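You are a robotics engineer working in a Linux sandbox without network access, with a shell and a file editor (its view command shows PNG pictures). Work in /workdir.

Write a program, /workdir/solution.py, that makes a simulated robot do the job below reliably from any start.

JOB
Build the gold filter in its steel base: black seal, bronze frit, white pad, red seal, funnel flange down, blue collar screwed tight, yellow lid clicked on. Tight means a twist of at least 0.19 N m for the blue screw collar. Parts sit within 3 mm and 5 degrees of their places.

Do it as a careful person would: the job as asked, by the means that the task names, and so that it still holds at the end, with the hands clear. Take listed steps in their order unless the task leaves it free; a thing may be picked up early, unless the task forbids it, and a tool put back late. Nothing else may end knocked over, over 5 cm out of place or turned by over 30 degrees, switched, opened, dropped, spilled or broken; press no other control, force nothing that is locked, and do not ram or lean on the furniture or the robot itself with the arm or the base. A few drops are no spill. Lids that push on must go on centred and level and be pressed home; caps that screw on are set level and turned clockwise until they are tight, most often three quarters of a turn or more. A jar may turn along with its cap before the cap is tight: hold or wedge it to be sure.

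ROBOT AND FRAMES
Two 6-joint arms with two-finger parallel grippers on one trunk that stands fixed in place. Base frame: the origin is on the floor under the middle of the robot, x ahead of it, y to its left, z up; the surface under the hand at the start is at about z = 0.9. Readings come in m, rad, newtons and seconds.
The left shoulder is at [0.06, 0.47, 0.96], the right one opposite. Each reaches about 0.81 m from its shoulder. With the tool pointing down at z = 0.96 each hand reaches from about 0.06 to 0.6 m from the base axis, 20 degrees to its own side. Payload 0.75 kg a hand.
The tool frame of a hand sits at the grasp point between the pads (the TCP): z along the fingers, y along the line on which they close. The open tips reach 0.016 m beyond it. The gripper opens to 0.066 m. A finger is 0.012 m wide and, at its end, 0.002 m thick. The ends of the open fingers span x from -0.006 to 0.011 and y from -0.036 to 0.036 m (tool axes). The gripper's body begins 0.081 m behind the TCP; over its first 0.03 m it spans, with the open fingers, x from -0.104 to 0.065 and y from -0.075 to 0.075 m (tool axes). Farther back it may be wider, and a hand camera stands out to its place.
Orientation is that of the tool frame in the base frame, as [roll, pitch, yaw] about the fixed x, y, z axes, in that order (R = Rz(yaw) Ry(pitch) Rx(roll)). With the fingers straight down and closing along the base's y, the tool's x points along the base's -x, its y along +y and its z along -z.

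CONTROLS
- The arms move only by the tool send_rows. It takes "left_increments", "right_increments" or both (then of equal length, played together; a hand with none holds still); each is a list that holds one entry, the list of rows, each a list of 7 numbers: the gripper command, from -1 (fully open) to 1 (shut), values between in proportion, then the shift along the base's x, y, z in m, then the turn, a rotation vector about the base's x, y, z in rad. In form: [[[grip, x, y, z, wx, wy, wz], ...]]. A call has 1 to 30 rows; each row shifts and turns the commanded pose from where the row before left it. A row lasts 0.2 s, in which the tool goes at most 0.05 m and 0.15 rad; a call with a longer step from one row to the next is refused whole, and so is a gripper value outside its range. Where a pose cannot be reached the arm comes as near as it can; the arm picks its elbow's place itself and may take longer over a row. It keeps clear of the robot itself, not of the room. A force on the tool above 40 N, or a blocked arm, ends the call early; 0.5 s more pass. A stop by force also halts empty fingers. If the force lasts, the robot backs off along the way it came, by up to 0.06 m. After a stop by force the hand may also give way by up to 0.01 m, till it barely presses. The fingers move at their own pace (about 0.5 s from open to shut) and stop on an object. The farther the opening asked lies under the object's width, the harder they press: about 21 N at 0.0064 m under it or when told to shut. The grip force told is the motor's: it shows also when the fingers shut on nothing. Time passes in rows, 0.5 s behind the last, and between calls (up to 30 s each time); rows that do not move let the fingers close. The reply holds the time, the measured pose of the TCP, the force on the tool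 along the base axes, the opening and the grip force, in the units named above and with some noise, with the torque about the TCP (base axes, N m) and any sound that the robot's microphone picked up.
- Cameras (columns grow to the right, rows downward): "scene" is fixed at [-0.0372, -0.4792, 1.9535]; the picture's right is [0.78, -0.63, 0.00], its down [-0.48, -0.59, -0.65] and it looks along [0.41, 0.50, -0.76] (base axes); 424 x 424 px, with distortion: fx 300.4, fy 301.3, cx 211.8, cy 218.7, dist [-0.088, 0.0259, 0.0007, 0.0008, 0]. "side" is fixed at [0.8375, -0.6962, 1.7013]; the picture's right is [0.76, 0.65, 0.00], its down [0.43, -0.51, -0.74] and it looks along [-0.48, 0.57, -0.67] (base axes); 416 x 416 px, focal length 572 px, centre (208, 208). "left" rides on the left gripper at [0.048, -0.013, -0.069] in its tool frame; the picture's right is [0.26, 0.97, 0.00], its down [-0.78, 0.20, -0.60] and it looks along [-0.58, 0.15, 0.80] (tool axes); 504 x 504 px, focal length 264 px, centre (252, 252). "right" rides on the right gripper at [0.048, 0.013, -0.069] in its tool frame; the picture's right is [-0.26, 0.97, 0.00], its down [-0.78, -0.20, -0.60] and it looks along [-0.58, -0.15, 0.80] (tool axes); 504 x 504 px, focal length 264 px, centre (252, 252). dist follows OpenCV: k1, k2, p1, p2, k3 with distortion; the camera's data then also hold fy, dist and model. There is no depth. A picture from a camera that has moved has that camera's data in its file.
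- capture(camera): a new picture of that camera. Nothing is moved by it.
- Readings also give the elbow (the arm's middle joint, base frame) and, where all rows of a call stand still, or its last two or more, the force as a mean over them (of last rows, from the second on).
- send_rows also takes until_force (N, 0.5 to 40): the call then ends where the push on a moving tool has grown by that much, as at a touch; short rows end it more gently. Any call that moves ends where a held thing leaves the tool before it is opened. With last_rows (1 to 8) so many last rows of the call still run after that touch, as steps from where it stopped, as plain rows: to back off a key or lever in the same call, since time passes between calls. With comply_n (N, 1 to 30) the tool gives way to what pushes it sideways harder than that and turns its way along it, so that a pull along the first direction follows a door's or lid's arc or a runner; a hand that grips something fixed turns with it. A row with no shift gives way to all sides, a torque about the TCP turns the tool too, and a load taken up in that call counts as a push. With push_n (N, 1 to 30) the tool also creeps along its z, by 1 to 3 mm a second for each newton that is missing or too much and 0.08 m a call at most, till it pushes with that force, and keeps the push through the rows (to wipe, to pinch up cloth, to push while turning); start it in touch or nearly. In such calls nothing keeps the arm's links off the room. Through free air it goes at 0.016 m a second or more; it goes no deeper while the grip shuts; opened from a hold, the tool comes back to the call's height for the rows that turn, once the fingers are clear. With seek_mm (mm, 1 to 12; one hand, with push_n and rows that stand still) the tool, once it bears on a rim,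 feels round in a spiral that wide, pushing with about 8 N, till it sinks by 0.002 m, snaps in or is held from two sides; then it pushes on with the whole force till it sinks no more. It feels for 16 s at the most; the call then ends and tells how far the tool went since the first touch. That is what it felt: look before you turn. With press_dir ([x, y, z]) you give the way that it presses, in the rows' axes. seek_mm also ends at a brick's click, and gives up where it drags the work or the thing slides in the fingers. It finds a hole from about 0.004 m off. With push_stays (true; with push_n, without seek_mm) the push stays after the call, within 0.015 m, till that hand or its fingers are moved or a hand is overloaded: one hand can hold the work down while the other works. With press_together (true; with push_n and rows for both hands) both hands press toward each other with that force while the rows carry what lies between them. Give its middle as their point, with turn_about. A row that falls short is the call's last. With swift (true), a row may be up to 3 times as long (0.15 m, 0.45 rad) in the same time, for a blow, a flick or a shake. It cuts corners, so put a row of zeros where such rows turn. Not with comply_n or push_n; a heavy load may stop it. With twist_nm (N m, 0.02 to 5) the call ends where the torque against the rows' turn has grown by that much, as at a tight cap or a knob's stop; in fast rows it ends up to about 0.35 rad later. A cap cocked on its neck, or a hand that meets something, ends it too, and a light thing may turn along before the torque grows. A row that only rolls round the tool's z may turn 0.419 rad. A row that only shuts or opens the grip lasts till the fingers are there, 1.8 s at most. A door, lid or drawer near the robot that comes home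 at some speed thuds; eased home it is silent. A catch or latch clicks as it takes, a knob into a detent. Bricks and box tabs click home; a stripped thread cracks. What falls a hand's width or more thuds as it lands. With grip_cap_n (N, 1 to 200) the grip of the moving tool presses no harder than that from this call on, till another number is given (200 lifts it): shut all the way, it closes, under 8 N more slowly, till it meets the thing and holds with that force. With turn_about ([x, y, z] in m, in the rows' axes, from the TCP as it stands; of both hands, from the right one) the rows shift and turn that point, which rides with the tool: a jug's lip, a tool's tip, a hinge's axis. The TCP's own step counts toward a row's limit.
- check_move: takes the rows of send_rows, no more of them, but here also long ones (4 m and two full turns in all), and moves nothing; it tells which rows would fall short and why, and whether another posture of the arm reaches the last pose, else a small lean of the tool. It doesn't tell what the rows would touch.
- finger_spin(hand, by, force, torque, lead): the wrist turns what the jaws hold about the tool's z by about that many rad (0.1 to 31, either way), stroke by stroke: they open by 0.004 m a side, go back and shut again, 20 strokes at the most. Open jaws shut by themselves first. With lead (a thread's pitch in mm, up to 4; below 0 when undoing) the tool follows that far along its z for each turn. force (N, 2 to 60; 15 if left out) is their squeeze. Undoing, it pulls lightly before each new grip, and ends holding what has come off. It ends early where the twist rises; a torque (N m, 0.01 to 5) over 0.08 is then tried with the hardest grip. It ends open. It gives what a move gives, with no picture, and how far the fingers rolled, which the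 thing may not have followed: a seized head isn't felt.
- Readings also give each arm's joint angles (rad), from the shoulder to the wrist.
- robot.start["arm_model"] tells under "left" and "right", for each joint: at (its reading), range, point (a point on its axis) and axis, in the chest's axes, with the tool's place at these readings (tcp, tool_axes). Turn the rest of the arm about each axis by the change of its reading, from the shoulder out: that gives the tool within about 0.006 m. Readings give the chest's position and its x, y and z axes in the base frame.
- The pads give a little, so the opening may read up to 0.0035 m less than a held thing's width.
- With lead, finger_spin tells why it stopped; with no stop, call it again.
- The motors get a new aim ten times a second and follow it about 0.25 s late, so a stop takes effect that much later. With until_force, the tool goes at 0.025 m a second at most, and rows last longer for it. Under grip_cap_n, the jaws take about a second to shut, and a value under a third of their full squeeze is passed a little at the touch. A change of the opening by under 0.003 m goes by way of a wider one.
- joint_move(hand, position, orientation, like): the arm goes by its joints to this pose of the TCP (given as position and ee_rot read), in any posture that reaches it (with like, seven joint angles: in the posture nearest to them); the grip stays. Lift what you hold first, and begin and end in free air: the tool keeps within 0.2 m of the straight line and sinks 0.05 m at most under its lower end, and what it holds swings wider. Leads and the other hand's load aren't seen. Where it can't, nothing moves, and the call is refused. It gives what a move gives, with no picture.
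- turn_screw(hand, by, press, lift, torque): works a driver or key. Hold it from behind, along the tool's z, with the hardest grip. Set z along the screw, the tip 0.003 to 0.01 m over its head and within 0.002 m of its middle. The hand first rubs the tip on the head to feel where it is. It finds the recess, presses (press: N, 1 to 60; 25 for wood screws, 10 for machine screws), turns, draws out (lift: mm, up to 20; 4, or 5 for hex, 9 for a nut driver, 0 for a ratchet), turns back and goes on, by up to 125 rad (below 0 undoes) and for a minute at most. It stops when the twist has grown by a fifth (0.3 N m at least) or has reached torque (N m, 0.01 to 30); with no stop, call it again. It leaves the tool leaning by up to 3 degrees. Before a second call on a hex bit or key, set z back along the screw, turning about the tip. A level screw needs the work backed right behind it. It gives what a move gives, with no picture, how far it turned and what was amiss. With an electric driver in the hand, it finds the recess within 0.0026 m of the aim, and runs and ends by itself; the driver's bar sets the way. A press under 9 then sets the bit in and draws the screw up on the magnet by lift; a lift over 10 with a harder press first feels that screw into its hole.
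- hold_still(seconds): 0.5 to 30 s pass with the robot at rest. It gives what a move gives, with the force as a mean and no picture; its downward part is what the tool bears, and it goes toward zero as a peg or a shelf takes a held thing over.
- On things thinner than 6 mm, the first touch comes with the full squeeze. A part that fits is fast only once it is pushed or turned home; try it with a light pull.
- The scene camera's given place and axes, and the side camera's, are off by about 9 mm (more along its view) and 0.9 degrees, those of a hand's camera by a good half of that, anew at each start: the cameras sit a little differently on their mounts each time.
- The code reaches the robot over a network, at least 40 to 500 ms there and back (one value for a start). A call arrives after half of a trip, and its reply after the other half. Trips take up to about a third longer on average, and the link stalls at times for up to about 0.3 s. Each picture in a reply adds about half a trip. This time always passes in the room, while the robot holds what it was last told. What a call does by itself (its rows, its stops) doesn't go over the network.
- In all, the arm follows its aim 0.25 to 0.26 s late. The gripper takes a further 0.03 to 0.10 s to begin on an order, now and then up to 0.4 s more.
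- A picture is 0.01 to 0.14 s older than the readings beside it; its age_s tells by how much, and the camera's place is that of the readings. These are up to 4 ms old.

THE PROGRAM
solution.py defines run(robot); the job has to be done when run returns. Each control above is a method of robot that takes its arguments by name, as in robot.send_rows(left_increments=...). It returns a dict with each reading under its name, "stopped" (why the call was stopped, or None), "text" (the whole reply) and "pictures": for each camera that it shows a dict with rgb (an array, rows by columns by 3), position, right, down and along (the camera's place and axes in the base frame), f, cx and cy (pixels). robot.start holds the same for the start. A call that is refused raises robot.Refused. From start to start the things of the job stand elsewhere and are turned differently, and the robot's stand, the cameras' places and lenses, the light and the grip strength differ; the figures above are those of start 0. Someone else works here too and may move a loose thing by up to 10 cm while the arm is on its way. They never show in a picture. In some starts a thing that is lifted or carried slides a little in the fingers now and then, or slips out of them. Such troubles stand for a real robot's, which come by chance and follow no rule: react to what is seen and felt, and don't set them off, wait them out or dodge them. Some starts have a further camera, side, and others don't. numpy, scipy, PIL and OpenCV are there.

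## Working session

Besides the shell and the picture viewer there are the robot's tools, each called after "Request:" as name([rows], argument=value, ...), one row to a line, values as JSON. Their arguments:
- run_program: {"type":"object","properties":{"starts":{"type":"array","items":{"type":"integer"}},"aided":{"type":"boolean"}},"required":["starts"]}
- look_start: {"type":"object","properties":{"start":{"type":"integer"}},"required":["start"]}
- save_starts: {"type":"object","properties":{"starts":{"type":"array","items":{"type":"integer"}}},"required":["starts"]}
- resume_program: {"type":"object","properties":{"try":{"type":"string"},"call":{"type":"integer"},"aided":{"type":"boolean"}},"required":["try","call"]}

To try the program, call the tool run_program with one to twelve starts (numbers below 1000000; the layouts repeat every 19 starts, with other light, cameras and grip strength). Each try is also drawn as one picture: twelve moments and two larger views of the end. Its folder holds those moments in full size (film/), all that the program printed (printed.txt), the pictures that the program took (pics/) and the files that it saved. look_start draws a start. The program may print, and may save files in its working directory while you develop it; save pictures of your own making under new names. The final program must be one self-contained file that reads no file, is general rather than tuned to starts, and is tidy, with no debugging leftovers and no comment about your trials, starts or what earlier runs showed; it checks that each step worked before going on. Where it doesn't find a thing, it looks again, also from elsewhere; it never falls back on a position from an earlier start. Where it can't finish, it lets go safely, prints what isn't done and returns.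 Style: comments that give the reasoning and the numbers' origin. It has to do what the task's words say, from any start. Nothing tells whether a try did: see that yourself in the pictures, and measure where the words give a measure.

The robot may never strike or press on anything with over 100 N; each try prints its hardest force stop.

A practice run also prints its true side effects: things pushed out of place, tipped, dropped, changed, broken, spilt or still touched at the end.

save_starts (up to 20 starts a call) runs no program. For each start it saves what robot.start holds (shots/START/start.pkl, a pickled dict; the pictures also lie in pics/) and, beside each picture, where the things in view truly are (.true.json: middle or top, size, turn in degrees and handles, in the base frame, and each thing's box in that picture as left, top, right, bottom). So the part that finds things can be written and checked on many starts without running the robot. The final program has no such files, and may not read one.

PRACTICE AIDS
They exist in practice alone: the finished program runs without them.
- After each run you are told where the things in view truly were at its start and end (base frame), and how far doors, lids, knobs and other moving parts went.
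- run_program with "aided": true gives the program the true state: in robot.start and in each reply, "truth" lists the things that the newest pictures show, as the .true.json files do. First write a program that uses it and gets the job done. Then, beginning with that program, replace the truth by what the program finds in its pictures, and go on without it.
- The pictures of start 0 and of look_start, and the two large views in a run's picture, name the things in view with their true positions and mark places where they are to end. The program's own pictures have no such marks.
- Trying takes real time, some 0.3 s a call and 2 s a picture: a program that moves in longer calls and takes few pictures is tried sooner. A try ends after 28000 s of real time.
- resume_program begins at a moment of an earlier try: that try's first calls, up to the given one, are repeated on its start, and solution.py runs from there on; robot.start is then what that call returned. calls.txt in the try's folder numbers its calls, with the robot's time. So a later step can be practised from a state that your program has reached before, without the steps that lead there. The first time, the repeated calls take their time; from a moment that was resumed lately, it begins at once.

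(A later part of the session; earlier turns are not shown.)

Request:
run_program(starts=[83,84,68,67,82,47,29,80], aided=true)

```text
start 83: the program ran to its end; ended at 200 s after 135 calls; force stops 0; side effects: none; picture: runs/043_start83/film.png
truly, at the start (base frame, m): steel filter base middle [0.437, -0.065, 0.93], turned 113.0 degrees; black seal middle [0.388, 0.127, 0.916], turned -88.0 degrees; bronze frit middle [0.46, 0.129, 0.917], turned -88.0 degrees; white filter pad middle [0.386, 0.198, 0.916], turned -88.0 degrees; red seal middle [0.458, 0.201, 0.916], turned -88.0 degrees; clear filter funnel middle [0.546, 0.146, 0.93], turned -91.0 degrees; blue screw collar middle [0.517, -0.246, 0.91], turned 58.0 degrees; yellow funnel lid middle [0.528, 0.055, 0.906], turned 75.0 degrees; disc rest middle [0.423, 0.164, 0.907], turned -88.0 degrees; hood light switch middle [0.559, 0.35, 1.3], turned to 14.0 degrees (shut -14.0, open 14.0)
truly, at the end (base frame, m): steel filter base middle [0.437, -0.065, 0.93], turned 113.0 degrees; black seal middle [0.447, -0.061, 0.945], turned -81.0 degrees; bronze frit middle [0.447, -0.06, 0.949], turned -87.0 degrees; white filter pad middle [0.446, -0.06, 0.952], turned -102.0 degrees; red seal middle [0.447, -0.061, 0.955], turned -91.0 degrees; clear filter funnel middle [0.546, 0.146, 0.93], turned -91.0 degrees; blue screw collar middle [0.517, -0.246, 0.91], turned 58.0 degrees; yellow funnel lid middle [0.528, 0.055, 0.906], turned 75.0 degrees; disc rest middle [0.424, 0.162, 0.907], turned -88.0 degrees; short stir bar middle [0.774, -0.035, 0.908], turned -82.0 degrees; memory module middle [0.712, -0.245, 0.905], turned -85.0 degrees; glass dish middle [0.785, -0.035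, 0.907], turned -90.0 degrees; waste bottle cap middle [0.765, 0.115, 1.064], turned -90.0 degrees; waste bottle middle [0.765, 0.115, 0.986], turned -90.0 degrees; long stir bar middle [0.796, -0.035, 0.908], turned -102.0 degrees; intake tray middle [0.745, -0.25, 0.916], turned -86.0 degrees
truly, parts that move: hood light switch turns from -14 (shut) to 14 (open) degrees: 14 at the start, 14 to 14 on the way, 14 at the end; left waste cupboard door turns from 0 (shut) to 108 (open) degrees: 0 at the start, 0 to 0 on the way, 0 at the end
cpu 12

start 84: the program ran to its end; ended at 260 s after 156 calls; force stops 0; side effects: none; picture: runs/043_start84/film.png
truly, at the start (base frame, m): steel filter base middle [0.359, -0.029, 0.93], turned 107.0 degrees; black seal middle [0.346, 0.1, 0.916], turned -84.0 degrees; bronze frit middle [0.418, 0.108, 0.917], turned -84.0 degrees; white filter pad middle [0.339, 0.172, 0.916], turned -84.0 degrees; red seal middle [0.41, 0.179, 0.916], turned -84.0 degrees; clear filter funnel middle [0.323, -0.151, 0.93], turned -70.0 degrees; blue screw collar middle [0.497, -0.009, 0.91], turned -102.0 degrees; yellow funnel lid middle [0.36, -0.275, 0.906], turned -141.0 degrees; disc rest middle [0.378, 0.14, 0.907], turned -84.0 degrees; hood light switch middle [0.509, 0.3, 1.3], turned to 14.0 degrees (shut -14.0, open 14.0); waste bottle cap middle [0.715, 0.065, 1.064], turned -90.0 degrees
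truly, at the end (base frame, m): steel filter base middle [0.359, -0.029, 0.93], turned 107.0 degrees; white filter pad middle [0.369, -0.026, 0.952], turned -103.0 degrees; red seal middle [0.37, -0.026, 0.955], turned -102.0 degrees; clear filter funnel middle [0.323, -0.151, 0.93], turned -70.0 degrees; blue screw collar middle [0.497, -0.009, 0.91], turned -102.0 degrees; yellow funnel lid middle [0.36, -0.275, 0.906], turned -141.0 degrees; disc rest middle [0.378, 0.14, 0.907], turned -84.0 degrees; waste bottle cap middle [0.715, 0.065, 1.064], turned -90.0 degrees; waste bottle middle [0.715, 0.065, 0.986], turned -90.0 degrees; short stir bar middle [0.724, -0.085, 0.908], turned -82.0 degrees; glass dish middle [0.735, -0.085, 0.907], turned -90.0 degrees; long stir bar middle [0.746, -0.085, 0.908], turned -102.0 degrees; wash bottle middle [0.726, 0.175, 1.005], turned -30.0 degrees; memory module middle [0.662, -0.295, 0.905], turned -85.0 degrees; hood light switch middle [0.509, 0.3, 1.3], turned to 14.0 degrees (shut -14.0, open 14.0); intake tray middle [0.695, -0.3, 0.916], turned -86.0 degrees
truly, parts that move: hood light switch turns from -14 (shut) to 14 (open) degrees: 14 at the start, 14 to 14 on the way, 14 at the end; left waste cupboard door turns from 0 (shut) to 108 (open) degrees: 0 at the start, 0 to 0 on the way, 0 at the end
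SLID red seal call 139 [1.  0.  2.6] 1
cpu 12

start 68: the program ran to its end; ended at 196 s after 136 calls; force stops 0; side effects: none; picture: runs/043_start68/film.png
truly, at the start (base frame, m): steel filter base middle [0.427, -0.023, 0.93], turned -87.0 degrees; black seal middle [0.404, 0.131, 0.916], turned -100.0 degrees; bronze frit middle [0.475, 0.118, 0.917], turned -100.0 degrees; white filter pad middle [0.417, 0.201, 0.916], turned -100.0 degrees; red seal middle [0.488, 0.189, 0.916], turned -100.0 degrees; clear filter funnel middle [0.407, -0.136, 0.93], turned -14.0 degrees; blue screw collar middle [0.517, -0.169, 0.91], turned -89.0 degrees; yellow funnel lid middle [0.417, -0.33, 0.906], turned 110.0 degrees; disc rest middle [0.446, 0.16, 0.907], turned -100.0 degrees; hood light switch middle [0.559, 0.3, 1.3], turned to 14.0 degrees (shut -14.0, open 14.0)
truly, at the end (base frame, m): steel filter base middle [0.427, -0.023, 0.93], turned -87.0 degrees; white filter pad middle [0.417, -0.024, 0.952], turned -117.0 degrees; red seal middle [0.416, -0.024, 0.955], turned -121.0 degrees; clear filter funnel middle [0.407, -0.136, 0.93], turned -14.0 degrees; blue screw collar middle [0.517, -0.169, 0.91], turned -89.0 degrees; yellow funnel lid middle [0.417, -0.33, 0.906], turned 110.0 degrees; disc rest middle [0.447, 0.159, 0.907], turned -100.0 degrees; waste bottle cap middle [0.765, 0.065, 1.064], turned -90.0 degrees; waste bottle middle [0.765, 0.065, 0.986], turned -90.0 degrees; short stir bar middle [0.774, -0.085, 0.908], turned -82.0 degrees; glass dish middle [0.785, -0.085, 0.907], turned -90.0 degrees; long stir bar middle [0.796, -0.085, 0.908], turned -102.0 degrees; wash bottle middle [0.776, 0.174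, 1.005], turned -30.0 degrees; memory module middle [0.712, -0.295, 0.905], turned -85.0 degrees; hood light switch middle [0.559, 0.3, 1.3], turned to 14.0 degrees (shut -14.0, open 14.0)
truly, parts that move: hood light switch turns from -14 (shut) to 14 (open) degrees: 14 at the start, 14 to 14 on the way, 14 at the end; left waste cupboard door turns from 0 (shut) to 108 (open) degrees: 0 at the start, 0 to 0 on the way, 0 at the end
cpu 14

start 67: the program ran to its end; ended at 281 s after 174 calls; force stops 0; side effects: none; picture: runs/043_start67/film.png
truly, at the start (base frame, m): steel filter base middle [0.341, -0.081, 0.93], turned -80.0 degrees; black seal middle [0.365, 0.062, 0.916], turned -97.0 degrees; bronze frit middle [0.436, 0.053, 0.917], turned -97.0 degrees; white filter pad middle [0.374, 0.134, 0.916], turned -97.0 degrees; red seal middle [0.446, 0.124, 0.916], turned -97.0 degrees; clear filter funnel middle [0.281, -0.21, 0.93], turned -19.0 degrees; blue screw collar middle [0.312, -0.305, 0.91], turned 135.0 degrees; yellow funnel lid middle [0.41, -0.193, 0.906], turned -63.0 degrees; disc rest middle [0.405, 0.093, 0.907], turned -97.0 degrees; hood light switch middle [0.459, 0.25, 1.3], turned to 14.0 degrees (shut -14.0, open 14.0); waste bottle cap middle [0.665, 0.015, 1.064], turned -90.0 degrees; waste bottle middle [0.665, 0.015, 0.986], turned -90.0 degrees; memory module middle [0.612, -0.345, 0.905], turned -85.0 degrees; wash bottle middle [0.676, 0.124, 1.005], turned -30.0 degrees; short stir bar middle [0.674, -0.135, 0.908], turned -82.0 degrees
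truly, at the end (base frame, m): steel filter base middle [0.426, -0.09, 0.93], turned -78.0 degrees; black seal middle [0.415, -0.091, 0.945], turned -109.0 degrees; bronze frit middle [0.415, -0.092, 0.949], turned -105.0 degrees; white filter pad middle [0.415, -0.092, 0.952], turned -110.0 degrees; red seal middle [0.415, -0.092, 0.955], turned -145.0 degrees; clear filter funnel middle [0.281, -0.21, 0.93], turned -19.0 degrees; blue screw collar middle [0.312, -0.305, 0.91], turned 135.0 degrees; yellow funnel lid middle [0.41, -0.193, 0.906], turned -63.0 degrees; disc rest middle [0.407, 0.091, 0.907], turned -98.0 degrees; waste bottle cap middle [0.665, 0.015, 1.064], turned -90.0 degrees; waste bottle middle [0.665, 0.015, 0.986], turned -90.0 degrees; short stir bar middle [0.674, -0.135, 0.908], turned -82.0 degrees; glass dish middle [0.685, -0.135, 0.907], turned -90.0 degrees; long stir bar middle [0.696, -0.135, 0.908], turned -102.0 degrees; wash bottle middle [0.676, 0.124, 1.005], turned -30.0 degrees; memory module middle [0.612, -0.345, 0.905], turned -85.0 degrees
truly, parts that move: hood light switch turns from -14 (shut) to 14 (open) degrees: 14 at the start, 14 to 14 on the way, 14 at the end
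black seal: the base is not where it was; trying again
WELL black seal L17 26.2 0.68 ('TRUE', array([ 1.,  2., 51.]), 24)
cpu 15

start 82: the program ran to its end; ended at 180 s after 131 calls; force stops 0; side effects: none; picture: runs/043_start82/film.png
truly, at the start (base frame, m): steel filter base middle [0.424, 0.023, 0.93], turned -84.0 degrees; black seal middle [0.482, 0.147, 0.916], turned -71.0 degrees; bronze frit middle [0.55, 0.171, 0.917], turned -71.0 degrees; white filter pad middle [0.458, 0.214, 0.916], turned -71.0 degrees; red seal middle [0.526, 0.238, 0.916], turned -71.0 degrees; clear filter funnel middle [0.442, -0.142, 0.93], turned 82.0 degrees; blue screw collar middle [0.54, -0.14, 0.91], turned -132.0 degrees; yellow funnel lid middle [0.393, -0.267, 0.906], turned 52.0 degrees; disc rest middle [0.504, 0.192, 0.907], turned -71.0 degrees; hood light switch middle [0.559, 0.35, 1.3], turned to 14.0 degrees (shut -14.0, open 14.0)
truly, at the end (base frame, m): steel filter base middle [0.424, 0.023, 0.93], turned -84.0 degrees; white filter pad middle [0.413, 0.022, 0.952], turned -90.0 degrees; red seal middle [0.413, 0.022, 0.955], turned -126.0 degrees; clear filter funnel middle [0.442, -0.142, 0.93], turned 82.0 degrees; blue screw collar middle [0.54, -0.14, 0.91], turned -132.0 degrees; yellow funnel lid middle [0.393, -0.267, 0.906], turned 52.0 degrees; disc rest middle [0.504, 0.193, 0.907], turned -71.0 degrees; waste bottle cap middle [0.765, 0.115, 1.064], turned -90.0 degrees; waste bottle middle [0.765, 0.115, 0.986], turned -90.0 degrees; short stir bar middle [0.774, -0.035, 0.908], turned -82.0 degrees; glass dish middle [0.785, -0.035, 0.907], turned -90.0 degrees; long stir bar middle [0.796, -0.035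, 0.908], turned -102.0 degrees; memory module middle [0.712, -0.245, 0.905], turned -85.0 degrees; wash bottle middle [0.776, 0.225, 1.005], turned -30.0 degrees; hood light switch middle [0.559, 0.35, 1.3], turned to 14.0 degrees (shut -14.0, open 14.0)
truly, parts that move: hood light switch turns from -14 (shut) to 14 (open) degrees: 14 at the start, 14 to 14 on the way, 14 at the end; left waste cupboard door turns from 0 (shut) to 108 (open) degrees: 0 at the start, 0 to 0 on the way, 0 at the end
cpu 11

start 47: the program ran to its end; ended at 205 s after 140 calls; force stops 0; side effects: none; picture: runs/043_start47/film.png
truly, at the start (base frame, m): steel filter base middle [0.477, 0.005, 0.93], turned 67.0 degrees; black seal middle [0.339, 0.201, 0.916], turned -117.0 degrees; bronze frit middle [0.404, 0.169, 0.917], turned -117.0 degrees; white filter pad middle [0.372, 0.266, 0.916], turned -117.0 degrees; red seal middle [0.436, 0.233, 0.916], turned -117.0 degrees; clear filter funnel middle [0.347, 0.076, 0.93], turned -80.0 degrees; blue screw collar middle [0.505, -0.125, 0.91], turned 103.0 degrees; yellow funnel lid middle [0.373, -0.154, 0.906], turned -64.0 degrees; disc rest middle [0.388, 0.217, 0.907], turned -117.0 degrees; hood light switch middle [0.509, 0.35, 1.3], turned to 14.0 degrees (shut -14.0, open 14.0)
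truly, at the end (base frame, m): steel filter base middle [0.477, 0.005, 0.93], turned 67.0 degrees; white filter pad middle [0.488, 0.0, 0.952], turned -131.0 degrees; red seal middle [0.487, 0.001, 0.955], turned -132.0 degrees; clear filter funnel middle [0.347, 0.076, 0.93], turned -80.0 degrees; blue screw collar middle [0.505, -0.125, 0.91], turned 103.0 degrees; yellow funnel lid middle [0.373, -0.154, 0.906], turned -64.0 degrees; disc rest middle [0.389, 0.216, 0.907], turned -117.0 degrees; waste bottle cap middle [0.715, 0.115, 1.064], turned -90.0 degrees; waste bottle middle [0.715, 0.115, 0.986], turned -90.0 degrees; short stir bar middle [0.724, -0.035, 0.908], turned -82.0 degrees; glass dish middle [0.735, -0.035, 0.907], turned -90.0 degrees; long stir bar middle [0.746, -0.035, 0.908], turned -102.0 degrees; memory module middle [0.662, -0.245, 0.905], turned -85.0 degrees; wash bottle middle [0.726, 0.225, 1.005], turned -30.0 degrees; laptop memory module middle [0.728, -0.205, 0.905], turned -86.0 degrees; intake tray middle [0.695, -0.25, 0.916], turned -86.0 degrees
truly, parts that move: hood light switch turns from -14 (shut) to 14 (open) degrees: 14 at the start, 14 to 14 on the way, 14 at the end; left waste cupboard door turns from 0 (shut) to 108 (open) degrees: 0 at the start, 0 to 0 on the way, 0 at the end
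bronze frit: it slipped out of the fingers; trying again
cpu 15

start 29: the program ran to its end; ended at 203 s after 125 calls; force stops 0; side effects: none; picture: runs/043_start29/film.png
truly, at the start (base frame, m): steel filter base middle [0.341, -0.081, 0.93], turned -80.0 degrees; black seal middle [0.365, 0.062, 0.916], turned -97.0 degrees; bronze frit middle [0.436, 0.053, 0.917], turned -97.0 degrees; white filter pad middle [0.374, 0.134, 0.916], turned -97.0 degrees; red seal middle [0.446, 0.124, 0.916], turned -97.0 degrees; clear filter funnel middle [0.281, -0.21, 0.93], turned -19.0 degrees; blue screw collar middle [0.312, -0.305, 0.91], turned 135.0 degrees; yellow funnel lid middle [0.41, -0.193, 0.906], turned -63.0 degrees; disc rest middle [0.405, 0.093, 0.907], turned -97.0 degrees; hood light switch middle [0.459, 0.25, 1.3], turned to 14.0 degrees (shut -14.0, open 14.0); waste bottle cap middle [0.665, 0.015, 1.064], turned -90.0 degrees; memory module middle [0.612, -0.345, 0.905], turned -85.0 degrees; waste bottle middle [0.665, 0.015, 0.986], turned -90.0 degrees; wash bottle middle [0.676, 0.125, 1.005], turned -30.0 degrees; intake tray middle [0.645, -0.35, 0.916], turned -86.0 degrees; memory module middle [0.646, -0.352, 0.905], turned -87.0 degrees
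truly, at the end (base frame, m): steel filter base middle [0.341, -0.081, 0.93], turned -80.0 degrees; black seal middle [0.329, -0.083, 0.945], turned -107.0 degrees; bronze frit middle [0.33, -0.083, 0.949], turned -113.0 degrees; white filter pad middle [0.33, -0.083, 0.952], turned -114.0 degrees; red seal middle [0.33, -0.083, 0.955], turned -170.0 degrees; clear filter funnel middle [0.281, -0.21, 0.93], turned -19.0 degrees; blue screw collar middle [0.312, -0.305, 0.91], turned 135.0 degrees; yellow funnel lid middle [0.41, -0.193, 0.906], turned -63.0 degrees; disc rest middle [0.407, 0.092, 0.907], turned -97.0 degrees; waste bottle cap middle [0.665, 0.015, 1.064], turned -90.0 degrees; waste bottle middle [0.665, 0.015, 0.986], turned -90.0 degrees; short stir bar middle [0.674, -0.135, 0.908], turned -82.0 degrees; glass dish middle [0.685, -0.135, 0.907], turned -90.0 degrees; long stir bar middle [0.696, -0.135, 0.908], turned -102.0 degrees; memory module middle [0.612, -0.345, 0.905], turned -85.0 degrees; wash bottle middle [0.676, 0.125, 1.005], turned -30.0 degrees
truly, parts that move: hood light switch turns from -14 (shut) to 14 (open) degrees: 14 at the start, 14 to 14 on the way, 14 at the end; left waste cupboard door turns from 0 (shut) to 108 (open) degrees: 0 at the start, 0 to 0 on the way, 0 at the end
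cpu 12

start 80: the program ran to its end; ended at 199 s after 136 calls; force stops 0; side effects: none; picture: runs/043_start80/film.png
truly, at the start (base frame, m): steel filter base middle [0.501, -0.079, 0.93], turned -48.0 degrees; black seal middle [0.399, 0.18, 0.916], turned -108.0 degrees; bronze frit middle [0.467, 0.158, 0.917], turned -108.0 degrees; white filter pad middle [0.421, 0.249, 0.916], turned -108.0 degrees; red seal middle [0.489, 0.227, 0.916], turned -108.0 degrees; clear filter funnel middle [0.557, -0.222, 0.93], turned 102.0 degrees; blue screw collar middle [0.429, -0.223, 0.91], turned -125.0 degrees; yellow funnel lid middle [0.397, 0.055, 0.906], turned -82.0 degrees; disc rest middle [0.444, 0.204, 0.907], turned -108.0 degrees
truly, at the end (base frame, m): steel filter base middle [0.501, -0.079, 0.93], turned -48.0 degrees; bronze frit middle [0.492, -0.086, 0.949], turned -153.0 degrees; white filter pad middle [0.492, -0.086, 0.952], turned -128.0 degrees; red seal middle [0.493, -0.086, 0.955], turned -130.0 degrees; clear filter funnel middle [0.557, -0.222, 0.93], turned 102.0 degrees; blue screw collar middle [0.429, -0.223, 0.91], turned -125.0 degrees; yellow funnel lid middle [0.397, 0.055, 0.906], turned -82.0 degrees; disc rest middle [0.444, 0.203, 0.907], turned -108.0 degrees; memory module middle [0.712, -0.245, 0.905], turned -85.0 degrees; short stir bar middle [0.774, -0.035, 0.908], turned -82.0 degrees; glass dish middle [0.785, -0.035, 0.907], turned -90.0 degrees; long stir bar middle [0.796, -0.035, 0.908], turned -102.0 degrees; intake tray middle [0.745, -0.25, 0.916], turned -86.0 degrees; memory module middle [0.746, -0.252, 0.905], turned -87.0 degrees; laptop memory module middle [0.778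, -0.205, 0.905], turned -86.0 degrees; waste bottle middle [0.765, 0.115, 0.986], turned -90.0 degrees
truly, parts that move: left waste cupboard door turns from 0 (shut) to 108 (open) degrees: 0 at the start, 0 to 0 on the way, 0 at the end
cpu 12
```

```bash
cd /workdir && ls && wc -l src/*.py && cat build.py && cat src/a_head.py src/b_shapes.py
```

```text
build.py
dev
old
pics
runs
shots
solution.py
src
start0
tools
view
   59 src/a_head.py
   85 src/b_shapes.py
  390 src/c_vision.py
  234 src/d_arm.py
  196 src/e_world.py
  347 src/f_job.py
  451 src/g_steps.py
 1762 total
import sys,glob
s=''.join(open(f).read() for f in sorted(glob.glob('/workdir/src/[a-y]_*.py')))
if len(sys.argv)>1: s+=open('/workdir/dev/tail.py').read()+open(sys.argv[1]).read()
open('/workdir/solution.py','w').write(s.rstrip('\n')+'\n'); compile(s,'solution.py','exec')
"""Assemble the gold filter in its steel base with two soft-jointed arms.

The joint readings put the hand millimetres and degrees from where it is, and the discs
have under a millimetre of play in the well. So all is steered by the hand cameras: every
part is a body of revolution whose outline is fitted to the picture, and one Kalman filter
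turns these fits into the places of the parts and the errors of the joints.
"""
import copy

import cv2
import numpy as np
from scipy.spatial.transform import Rotation

MM = 0.001
DEG = np.pi / 180
BENCH = 0.9                      # height of the bench, from the task's description
UP = np.array([0.0, 0.0, 1.0])


class Trouble(Exception):
    """A step failed in a way that trying again does not mend."""


class Setback(Exception):
    """A step failed, but the part can be looked for and the step begun anew."""


def rot(vector):
    return cv2.Rodrigues(np.asarray(vector, float))[0]


def rotvec(R):
    return Rotation.from_matrix(R).as_rotvec()


def unit(v):
    return v / np.linalg.norm(v, axis=-1, keepdims=True)


def flat(v):
    """Length of the level part of a vector."""
    return float(np.hypot(v[0], v[1]))


def swing(a, b):
    """Rotation vector of the shortest turn from direction a to direction b."""
    cross = np.cross(a, b)
    sine = np.linalg.norm(cross)
    return cross * (np.arctan2(sine, a @ b) / max(sine, 1e-12))


def angle(a, b):
    return float(np.linalg.norm(swing(a, b)))


def tool_axes(heading, tilt):
    """Fingers down, then tilted about their closing line to point along the heading."""
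    return rot(UP * heading) @ rot([0, -tilt, 0]) @ np.diag([-1.0, 1.0, -1.0])


# ---------------------------------------------------------------- the parts

NEAR, FAR, ALL = 1, -1, 0        # which half of a circle, seen from the camera
OUTLINE, HOLE, CREASE = 1, -1, 0  # the part lies inside an edge, outside it, or on both sides


class Shape:
    """A body of revolution, given in mm from the middle of its underside.

    rings: circular edges (radius, height, half, kind); walls: upright outlines (radius, from, to);
    solids: hollow cylinders that hide things (bore, radius, from, to); face: a circle on its top side.
    Colours are (lightness, red - green, yellow - blue) in log units, less those of the bench:
    colour holds their lower and upper bounds on the face, tint the way in which the part
    stands out from whatever is behind it.
    """

    def __init__(self, radius, height, rings, walls, solids, face, colour, tint, clear=False):
        self.radius, self.height = radius * MM, height * MM
        self.rings = [(r * MM, z * MM, half, kind) for r, z, half, kind in rings]
        self.walls = np.array(walls, float) * MM
        self.solids = np.array(solids, float) * MM
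        self.face = np.array(face, float) * MM
        self.colour = np.array(colour, float)
        self.tint, self.clear = tint, clear
        self.held = self
        # The edge strength that makes a candidate: steel and clear plastic show fainter edges.
        self.likeness = 0.6 if height > 30 else 0.88

    def carrying(self, other, height):
        """This shape, partly hidden by another one that sits on its axis at this height."""
        laden = copy.copy(self)
        laden.solids = np.vstack([self.solids, other.solids + (0, 0, height, height)])
        return laden


def disc(radius, height, bore, colour, tint):
    rings = [(radius, height, FAR, OUTLINE), (radius, 0, NEAR, OUTLINE)]
    creases = [(radius, height, NEAR, CREASE)]
    if bore:
        rings += [(bore, height, NEAR, HOLE), (bore, 0, FAR, HOLE)]
        creases += [(bore, height, FAR, CREASE)]
    body = ([], [(bore, radius, 0, height)], (16 if bore else 12, height), colour)
    shape = Shape(radius, height, rings, *body, tint)
    # From as near as in the fingers, the edges of its top side show too, and must not be taken for the outline.
    shape.held = Shape(radius, height, rings + creases, *body, tint)
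    # The well's wall mirrors a disc that lies in it, so there its edges are sought without regard to its tint.
    shape.sunk = Shape(radius, height, rings, *body, None)
    return shape


# The edges as they show in close views from several sides (light parts look a little larger than dark ones).
SHAPES = {
    "black seal": disc(18.28, 3, 13.35, [(-1.6, -0.5), (-0.2, 0.08), (-0.4, -0.05)], (-1.2, 0, 0)),
    "bronze frit": disc(18.57, 4, 0, [(-1.1, -0.2), (0.16, 0.4), (0.3, 0.85)], (-0.2, 0.7, 0.7)),
    "white pad": disc(18.72, 2, 0, [(0.08, 0.8), (-0.18, 0.04), (-0.4, -0.06)], (2.0, 0, 0)),
    "red seal": disc(18.28, 3, 13.35, [(-1.0, 0.0), (0.45, 1.2), (0.0, 0.65)], (0, 1.4, 0)),
    "base": Shape(50, 60,
                  [(49.25, 24, FAR, CREASE), (49.35, 24.4, NEAR, CREASE), (50, 2.5, NEAR, CREASE),
                   (23.1, 28, NEAR, CREASE), (22.65, 60.2, FAR, CREASE), (20.7, 60, NEAR, CREASE),
                   (19.25, 58.6, ALL, CREASE), (19.25, 44.1, FAR, CREASE), (3.9, 44.1, ALL, CREASE)],
                  [(50, 4, 21), (23.1, 30, 43)],
                  [(0, 49, 0, 24), (0, 22.9, 0, 44), (19.25, 22.8, 44, 58.5), (20.6, 22.5, 58, 60)],
                  (42, 24), [(-0.7, 0.6), (-0.15, 0.02), (-0.35, -0.09)], None),
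    "funnel": Shape(22.5, 60,
                    [(19.9, 60, FAR, OUTLINE), (20, 59.8, NEAR, CREASE), (16.95, 60, ALL, CREASE),
                     (22.5, 8.3, FAR, OUTLINE), (22.5, 4.9, NEAR, OUTLINE),
                     (14.6, 8.9, NEAR, HOLE), (14.6, 4.5, FAR, HOLE)],
                    [(20, 25, 57)], [(0, 20, 4, 60)],
                    (18.5, 8), [(-0.4, 0.3), (-0.15, 0.02), (-0.3, -0.09)], (0, -3, -8), clear=True),
    "collar": Shape(28.5, 20,
                    [(28.15, 20, FAR, OUTLINE), (20.55, 20, NEAR, HOLE), (20.55, 20, FAR, CREASE),
                     (28.5, 0.45, NEAR, OUTLINE), (23.7, 0.45, FAR, HOLE)],
                    [(28.9, 3, 14)], [(23.9, 28.1, 1, 16.1), (20.55, 28.1, 16.1, 20)],
                    (24, 20), [(-1.2, 0.2), (-0.6, 0.0), (-1.6, -0.5)], (0, 0, -1.0)),
    "lid": Shape(23.5, 12,
                 [(23.35, 12, FAR, OUTLINE), (23.35, 12, NEAR, CREASE), (23.4, 0.5, NEAR, OUTLINE)],
                 [(23.5, 2, 9)], [(0, 23.3, 1, 12)],
                 (14, 12), [(-0.5, 0.3), (-0.1, 0.19), (0.35, 1.7)], (0, 0, 1.0)),
}
DISCS = ("black seal", "bronze frit", "white pad", "red seal")
COLOURFUL = ("collar", "red seal", "bronze frit", "lid")
PEDESTAL = 15 * MM               # the discs lie on posts of this height
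RIM, WELL_FLOOR = 60 * MM, 44 * MM           # heights on the base
```

```bash
cd /workdir && cat src/c_vision.py
```

```text
# ---------------------------------------------------------------- pictures

FEATURES = np.array([[1 / 3, 1, 0.5], [1 / 3, -1, 0.5], [1 / 3, 0, -1]], np.float32)
WAYS = 16                        # edge directions told apart in the coarse search


def log_colour(rgb):
    # The 8 keeps the grain of dark pixels from passing for colour.
    return np.log(np.maximum(rgb, 0) + 8) @ FEATURES


class Picture:
    """One picture of a hand camera, with the joints and the opening at which it was taken."""

    def __init__(self, data, joints, opening):
        self.joints, self.opening = joints, opening
        self.f = data["f"]
        self.centre = np.array([data["cx"], data["cy"]]) - 0.5
        self.rgb = cv2.GaussianBlur(data["rgb"].astype(np.float32), (0, 0), 0.7)
        self.size = self.rgb.shape[0]
        self.colour = log_colour(cv2.GaussianBlur(self.rgb, (0, 0), 0.8))
        self.slope = [cv2.Sobel(self.colour, -1, *d) / 8 for d in ((1, 0), (0, 1))]
        steps = self.contrast(self.rgb[:, 2:] - self.rgb[:, :-2]) / 2
        self.grain = max(float(np.median(steps)), 0.3)
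        self.free = np.ones((self.size, self.size), np.uint8)
        self.eye, self.axes = np.zeros(3), np.eye(3)
        self.maps = {}

    @staticmethod
    def contrast(step):
        # Colour counts more than lightness: it has less grain, and shadows do not change it.
        return np.linalg.norm((step @ FEATURES) * np.float32([1, 1.2, 1.5]), axis=-1)

    def project(self, points):
        local = (points - self.eye) @ self.axes
        return local[..., :2] / np.maximum(local[..., 2:], 1e-3) * self.f + self.centre

    def rays(self, pixels):
        xy = (np.asarray(pixels, float) - self.centre) / self.f
        return unit(np.concatenate([xy, np.ones_like(xy[..., :1])], -1) @ self.axes.T)

    def shows(self, pixels):
        """Which pixels lie in the picture and clear of the fingers."""
        inside = (pixels.min(-1) > 3) & (pixels.max(-1) < self.size - 4)
        at = np.clip(pixels, 0, self.size - 1).round().astype(int)
        return inside & (self.free[at[..., 1], at[..., 0]] > 0)

    def unmask(self):
        self.free[:] = 1
        self.maps.clear()

    def colour_at(self, pixels):
        at = np.clip(pixels, 0, self.size - 1).round().astype(int)
        return self.colour[at[..., 1], at[..., 0]]

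    def nearest_edges(self, pixels, normals, reach, signs, tint, lenience=0.0):
        """For each point, how far along its normal the likeliest edge lies, and whether there is one.

        An edge across which the tint changes the wrong way counts by the lenience (0 to 1).
        """
        t = np.arange(-np.ceil(reach) - 1, np.ceil(reach) + 1.1, 0.5)
        across = (pixels[:, None] + normals[:, None] * t[:, None]).astype(np.float32)
        along = (normals[:, None, ::-1] * [-1, 1]).astype(np.float32)
        profile = sum(cv2.remap(self.rgb, across + k * along, None, cv2.INTER_CUBIC,
                                borderMode=cv2.BORDER_REPLICATE) for k in (-1.5, -0.5, 0.5, 1.5)) / 4
        slope = self.contrast(profile[:, 2:] - profile[:, :-2])
        before, here, after = slope[:, :-2], slope[:, 1:-1], slope[:, 2:]
        peak = (here >= before) & (here > after) & (here > 2 * self.grain) & (abs(t[2:-2]) <= reach)
        merit = peak * np.minimum(here, 15) * np.exp(-(t[2:-2] / reach) ** 2)
        if tint is not None:
            tinted = log_colour(profile) @ np.float32(tint)
            merit *= np.where((tinted[:, :-4] - tinted[:, 4:]) * signs[:, None] >= 0, 1, lenience)
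        best = (np.arange(len(pixels)), merit.argmax(1))
        bend = np.minimum(before - 2 * here + after, -1e-6)[best]
        offset = t[2:-2][best[1]] + 0.25 * (before - after)[best] / bend
        found = merit[best] > 0
        return np.where(found, offset, 0), found

    def edge_map(self, way, tint):
        """Between -100 and 100: how much each pixel is an edge facing this way. Clutter averages to 0."""
        key = (way if tint else way % (WAYS // 2), tint)
        if key not in self.maps:
            c, s = np.cos(2 * np.pi * way / WAYS).item(), np.sin(2 * np.pi * way / WAYS).item()
            du, dv = self.slope
            if tint:
                strength = -((du * c + dv * s) @ np.float32(tint)) / 0.12
            else:
                weight = np.float32([1, 4, 4])
                strength = (np.sqrt((du * c + dv * s) ** 2 @ weight) - np.sqrt((dv * c - du * s) ** 2 @ weight)) / 0.035
            self.maps[key] = np.pad((np.clip(strength, -1, 1) * 100 * self.free).round().astype(np.int8), self.size // 4)
        return self.maps[key]


def covered(points, eye, solids):
    """Which points these hollow cylinders hide from the eye (all in their frame)."""
    margin = -0.3 * MM           # so that a surface does not hide the edges that lie on it
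    ray = points - eye
    rise = np.where(abs(ray[:, 2]) < 1e-9, 1e-9, ray[:, 2])
    closest = -(ray[:, :2] @ eye[:2]) / np.maximum((ray[:, :2] ** 2).sum(1), 1e-12)
    hidden = np.zeros(len(points), bool)

    def radius(t):
        return np.linalg.norm(eye[:2] + ray[:, :2] * t[:, None], axis=1)

    for bore, outer, low, high in solids:
        a, b = (low - margin - eye[2]) / rise, (high + margin - eye[2]) / rise
        enter, leave = np.maximum(np.minimum(a, b), 0), np.minimum(np.maximum(a, b), 1)
        hidden |= ((enter < leave) & (radius(np.clip(closest, enter, leave)) < outer + margin)
                   & (np.maximum(radius(enter), radius(leave)) > (bore - margin if bore else -1)))
    return hidden


class Outline:
    """The edge points of a shape at a pose that the picture should show.

    change holds how far each moves along its normal, in pixels, for a shift of the shape
    and for a tilt about its own x and y. others are the (shape, place, axes) that may hide it.
    """

    def __init__(self, picture, shape, place, axes, others=(), spacing=3.0):
        eye = (picture.eye - place) @ axes
        facing = np.arctan2(eye[1], eye[0])
        per_metre = picture.f / np.linalg.norm(eye) / spacing
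        parts = []
        for r, z, half, kind in shape.rings:
            side = np.arccos(min(r / max(flat(eye), 1e-6), 1))
            first, span = {NEAR: (-side, 2 * side), FAR: (side, 2 * (np.pi - side)), ALL: (0, 2 * np.pi)}[half]
            count = int(min(r * span * per_metre, 10 * span))
            parts.append((facing + first + span * (np.arange(count) + 0.5) / max(count, 1), r, z, 0, kind))
        for r, low, high in shape.walls:
            side = np.arccos(min(r / max(flat(eye), 1e-6), 1))
            count = int(min((high - low) * per_metre * np.sin(side) * flat(eye) / np.linalg.norm(eye), 20))
            for turn in (-side, side):
                parts.append((np.full(count, facing + turn), r, np.linspace(low, high, count), 1, OUTLINE))
        table = np.vstack([np.stack(np.broadcast_arrays(*part, k), 1) for k, part in enumerate(parts)])
        turn, r, z, upright, kind, group = table.T
        outward = np.stack([np.cos(turn), np.sin(turn), 0 * turn], 1)
        local = outward * r[:, None] + UP * z[:, None]
        tangent = np.where(upright[:, None] > 0, UP, np.cross(UP, outward)) @ axes.T
        arms = local @ axes.T
        points = place + arms

        # The plane through the eye and the edge gives the edge's normal in the picture.
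        plane = np.cross(points - picture.eye, tangent)
        plane *= np.where((plane * (outward @ axes.T)).sum(1) < 0, -1, 1)[:, None]
        plane /= np.maximum(np.linalg.norm(plane @ picture.axes[:, :2], axis=1), 1e-12)[:, None]
        depth = (points - picture.eye) @ picture.axes[:, 2]
        shift = plane * (picture.f / np.maximum(depth, 1e-3))[:, None]
        pixels = picture.project(points)

        keep = depth > 0.02
        if not shape.clear:
            keep &= ~covered(local, eye, shape.solids)
        self.whole = int(keep.sum())
        keep &= picture.shows(pixels)
        for other, at, turned in others:
            keep &= ~covered((points - at) @ turned, (picture.eye - at) @ turned, other.solids)
        self.pixels = pixels[keep]
        self.normals = (plane @ picture.axes[:, :2])[keep]
        self.change = np.hstack([shift, np.cross(arms, shift) @ axes[:, :2]])[keep]
        self.signs = kind[keep] * (shape.tint is not None)
        self.groups = group[keep].astype(int)


def search(picture, shape, place, axes, across, along, others=(), in_view=0.0):
    """Slide the outline over the picture (across, in pixels) and along the line of sight (in m).

    Returns the best mean edge strength (1 at most) and the place that gave it.
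    """
    middle = axes[:, 2] * shape.height / 2
    sight = place + middle - picture.eye
    distance = np.linalg.norm(sight)
    step = distance ** 2 / (picture.f * max(shape.radius, shape.height / 2))   # one pixel of size
    steps = int(along / step + 0.5)
    w, pad = int(np.ceil(across)), picture.size // 4
    best = (-1.0, place)
    for k in range(-steps, steps + 1):
        scale = 1 + k * step / distance
        line = Outline(picture, shape, picture.eye + sight * scale - middle, axes, others)
        if len(line.pixels) < max(12, in_view * line.whole):
            continue
        ways = np.round(np.arctan2(line.normals[:, 1], line.normals[:, 0]) / (2 * np.pi) * WAYS).astype(int)
        total = np.zeros((2 * w + 1, 2 * w + 1), np.int32)
        for (u, v), way, sign in zip(line.pixels.round().astype(int) + pad, ways, line.signs):
            way = (way + (WAYS // 2 if sign < 0 else 0)) % WAYS
            total += picture.edge_map(way, shape.tint if sign else None)[v - w:v + w + 1, u - w:u + w + 1]
        v, u = np.unravel_index(total.argmax(), total.shape)
        score = total[v, u] / len(line.pixels) / 100
        if score > best[0]:
            ray = picture.rays(picture.project(place + middle) + (u - w, v - w))
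            best = (float(score), picture.eye + ray * distance * scale - middle)
    return best


def tilted(axes, tilt):
    return axes @ rot([tilt[0], tilt[1], 0])


# Tilts from which to start a fit, which finds its own way over some 8 degrees.
LEVEL = [(0, 0)]
NEARLY_LEVEL = LEVEL + list(np.array([(3, 0), (-3, 0), (0, 3), (0, -3)]) * DEG)
ANY_TILT = LEVEL + [rot(UP * turn)[:2, 0] * tilt * DEG for tilt, count in ((12, 6), (25, 10), (40, 12))
                    for turn in np.linspace(0, 2 * np.pi, count, endpoint=False)]


def robust_step(change, offsets, prior, pull, scale):
    """Least squares with a prior, in which stray edges lose their say (Cauchy weights)."""
    step = np.zeros(change.shape[1])
    for _ in range(4):
        weight = 1 / (1 + ((offsets - change @ step) / scale) ** 2) / max(scale, 0.6) ** 2
        information = change.T @ (change * weight[:, None]) + prior
        step = np.linalg.solve(information, change.T @ (weight * offsets) - prior @ pull)
    return step, information


class Fit:
    """Refines a pose on the picture's edges, from a start near it and under a prior about (place, axes).

    Gives the correction (shift, tilt), its covariance, the share of the outline that is in view,
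    and the support: the share of that which lies on an edge.
    """

    def __init__(self, picture, shape, place, axes, covariance, start, others, lenience):
        self.correction, self.covariance = np.array(start, float), covariance
        self.support = self.in_view = self.surprise = 0.0
        # Blur and shading move each edge as a whole by some 0.3 pixels: that is estimated along.
        edges = len(shape.rings) + 2 * len(shape.walls)
        prior = np.eye(5 + edges) / 0.3 ** 2
        prior[:5, :5] = np.linalg.inv(covariance)
        for reach in (3.5, 3, 2, 2, 1.5):
            self.place, self.axes = place + self.correction[:3], tilted(axes, self.correction[3:])
            line = Outline(picture, shape, self.place, self.axes, others)
            if len(line.pixels) < 12:
                return
            offsets, found = picture.nearest_edges(line.pixels, line.normals, reach, line.signs, shape.tint, lenience)
            change = np.hstack([line.change, np.eye(edges)[line.groups]])
            step, information = robust_step(change[found], offsets[found], prior,
                                            np.r_[self.correction, np.zeros(edges)], reach / 3)
            self.correction += step[:5]
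        self.place, self.axes = place + self.correction[:3], tilted(axes, self.correction[3:])
        self.covariance = np.linalg.inv(information)[:5, :5]
        self.in_view = len(found) / line.whole
        self.support = float(np.mean(found & (abs(offsets - line.change @ step[:5]) < 0.9)))
        self.surprise = float(np.sqrt(self.correction @ prior[:5, :5] @ self.correction))

    def merit(self, in_view=0.0):
        """The support, less a little for straying from the expected pose; 0 if it strays far or shows too little."""
        return self.support - 0.01 * self.surprise if self.in_view > in_view and self.surprise < 6 else 0.0


def face_colour(picture, shape, place, axes, others=()):
    """The median colour of a shape's top side, or None if too little of it is in view."""
    turn = np.linspace(0, 2 * np.pi, 40, endpoint=False)
    points = place + np.stack([np.cos(turn), np.sin(turn), 0 * turn], 1) @ axes.T * shape.face[0] + axes[:, 2] * shape.face[1]
    pixels = picture.project(points)
    keep = picture.shows(pixels)
    for other, at, turned in others:
        keep &= ~covered((points - at) @ turned, (picture.eye - at) @ turned, other.solids)
    return np.median(picture.colour_at(pixels[keep]), 0) if keep.sum() >= 8 else None


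def find_bench(picture):
    """The bench's colour and the area that it spans: the convex hull of the large beige patches."""
    colours = picture.colour[::4, ::4][picture.free[::4, ::4] > 0]
    colours = colours[colours[:, 0] > np.percentile(colours[:, 0], 35)]
    colours = colours[colours[:, 2] < np.median(colours[:, 2]) + 0.45]           # not the lid or the frit
    bench = np.median(colours[colours[:, 2] > np.percentile(colours[:, 2], 90) - 0.08], 0)
    beige = np.all(abs(picture.colour - bench) < (0.45, 0.06, 0.08), -1) * picture.free
    beige = cv2.morphologyEx(beige, cv2.MORPH_OPEN, np.ones((9, 9), np.uint8))
    _, labels, stats, _ = cv2.connectedComponentsWithStats(beige)
    large = np.flatnonzero(stats[1:, cv2.CC_STAT_AREA] > 1500) + 1
    area = np.zeros_like(beige)
    if len(large):
        cv2.fillConvexPoly(area, cv2.convexHull(cv2.findNonZero(np.isin(labels, large).astype(np.uint8))), 1)
    return bench, area


def find_post(picture):
    """The near corner of the hood's left post: it stands out by 0.07 m where the dark worktop behind the bench ends."""
    ground = np.stack(np.mgrid[0.35:0.75:0.003, -0.15:0.55:0.003], -1)
    pixels = picture.project(np.insert(ground, 2, BENCH, -1))
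    dark = picture.shows(pixels) & (picture.colour_at(pixels)[..., 0] < find_bench(picture)[0][0] - 0.75)
    dark = cv2.morphologyEx(dark.astype(np.uint8), cv2.MORPH_OPEN, np.ones((7, 7), np.uint8))
    count, labels, stats, _ = cv2.connectedComponentsWithStats(dark)
    if count < 2:
        return None
    worktop = ground[labels == stats[1:, cv2.CC_STAT_AREA].argmax() + 1]
    return worktop[(worktop @ (-1, 1)).argmax()] - (0.07, 0)


def in_range(colour, shape):
    return np.all((colour > shape.colour[:, 0]) & (colour < shape.colour[:, 1]), -1)


def candidates(picture, shape, level, tilts):
    """(place, tilt) on the bench, at about this level, at which a shape's outline and colour show: best first."""
    bench, area = find_bench(picture)
    likeness = shape.likeness * (1 if tilts is LEVEL else 0.75)      # what leans on something is partly hidden by it
    coloured = in_range(picture.colour - bench, shape) * picture.free * area
    tile = 36
    found = []
    for v in range(tile // 2, picture.size, tile):
        for u in range(tile // 2, picture.size, tile):
            ray = picture.rays((u, v))
            if ray[2] > -0.4:
                continue
            distance = (level + shape.height / 2 - picture.eye[2]) / ray[2]
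            size = shape.radius * picture.f / distance
            w = int(size) + tile // 2
            if coloured[max(v - w, 0):v + w, max(u - w, 0):u + w].sum() < 0.4 * size ** 2:
                continue
            # An arm that has seen nothing yet may misjudge the distance by a tenth.
            score, place = search(picture, shape, picture.eye + ray * distance - UP * shape.height / 2, np.eye(3),
                                  tile // 2 + 1, 0.1 * distance, in_view=0.5)
            if score < 0.6 * likeness:
                continue
            middle, poses = place + UP * shape.height / 2, []
            for tilt in tilts:
                axes = tilted(np.eye(3), tilt)
                start = middle - axes[:, 2] * shape.height / 2
                poses.append((*search(picture, shape, start, axes, 4, 0.05 * distance, in_view=0.7), tilt, axes))
            score, place, tilt, axes = max(poses, key=lambda pose: pose[0])
            colour = face_colour(picture, shape, place, axes)
            foot = np.clip(picture.project(place), 0, picture.size - 1).astype(int)
            if score > likeness and colour is not None and in_range(colour - bench, shape) and area[foot[1], foot[0]]:
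                found.append((score, place, tilt))
    return [pose for _, *pose in sorted(found, key=lambda item: -item[0])]


# ---------------------------------------------------------------- the fingers in the picture

def finger_points(corners, side, opening):
    """Points of one finger (mm; y counts from its inner face) in the tool frame."""
    points = np.array(corners, float) * MM
    points[:, 1] = side * (points[:, 1] + opening / 2)
    return points


# Corners of a finger in the tool frame, fitted to its edges at six openings.
TIP_NEAR, TIP_OUTER, TIP_FAR = (8.4, 0, 16), (8.4, 1.7, 16), (-1.4, 0, 15.7)
ROOT_FAR, ROOT_OUTER = (-14.25, 3.55, -20), (15.5, 17.75, -20)
FINGER_HULL = [TIP_NEAR, TIP_OUTER, TIP_FAR, (-1.4, 2, 16), ROOT_OUTER, (17, 0, -20),
               (-30, 6, -62), (-30, 38, -62), (26, 40, -55), (26, 0, -55)]


def mask_fingers(picture, mount):
    """Marks the pixels that the fingers may cover."""
    picture.eye, picture.axes = mount
    for side in (1, -1):
        hull = cv2.convexHull(picture.project(finger_points(FINGER_HULL, side, picture.opening)).round().astype(np.int32))
        cv2.fillConvexPoly(picture.free, hull, 0)
    picture.free = cv2.erode(picture.free, np.ones((7, 7), np.uint8))


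def fit_mount(pictures, eye, axes):
    """The camera's true place and axes in the tool frame, from the edges of the open fingers in its pictures."""
    picture = pictures[0]
    points, lines = [], []
    for side in (1, -1):
        inside = finger_points([(2, 6, -10)], side, picture.opening)[0]
        for a, b, count in ((TIP_NEAR, TIP_FAR, 8), (TIP_FAR, ROOT_FAR, 24), (TIP_OUTER, ROOT_OUTER, 24)):
            a, b = finger_points([a, b], side, picture.opening)
            points += list(np.linspace(a, b, count + 2)[1:-1])
            lines += [(b - a) * np.sign(np.cross(a - eye, b - a) @ (a - inside))] * count
    points = np.array(points)

    def edges(moved):
        picture.eye, picture.axes = eye + moved[:3], rot(moved[3:]) @ axes
        rays = points - picture.eye
        plane = np.cross(rays, lines)
        plane /= np.linalg.norm(plane @ picture.axes[:, :2], axis=1)[:, None]
        shift = plane * (picture.f / (rays @ picture.axes[:, 2]))[:, None]
        return picture.project(points), plane @ picture.axes[:, :2], -np.hstack([shift, np.cross(rays, shift)])

    # Try every offset up to 18 mm for the one that has dark fingers inside the edges and light outside.
    normals = edges(np.zeros(6))[1]
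    grid = np.mgrid[-18:18.1:1.5, -18:18.1:1.5, -18:18.1:1.5].reshape(3, -1).T * MM
    pixels = picture.project(points - grid[:, None])
    score = sum(np.clip(p.colour_at(pixels + 4 * normals)[..., 0] - p.colour_at(pixels - 4 * normals)[..., 0], -1, 1).sum(1)
                for p in pictures)
    moved = np.r_[grid[score.argmax()], 0, 0, 0]
    prior = np.diag(np.repeat([1 / (5 * MM), 1 / (0.35 * DEG)], 3) ** 2)    # the mount's scatter
    for reach in (7, 6, 4, 3, 2, 2, 1.5):
        pixels, normals, change = edges(moved)
        offsets, found = map(np.concatenate, zip(*(
            p.nearest_edges(pixels, normals, reach, np.ones(len(pixels)), (-1, 0, 0)) for p in pictures)))
        moved += robust_step(np.tile(change, (len(pictures), 1))[found], offsets[found], prior, moved, reach / 3)[0]
    return eye + moved[:3], rot(moved[3:]) @ axes
```

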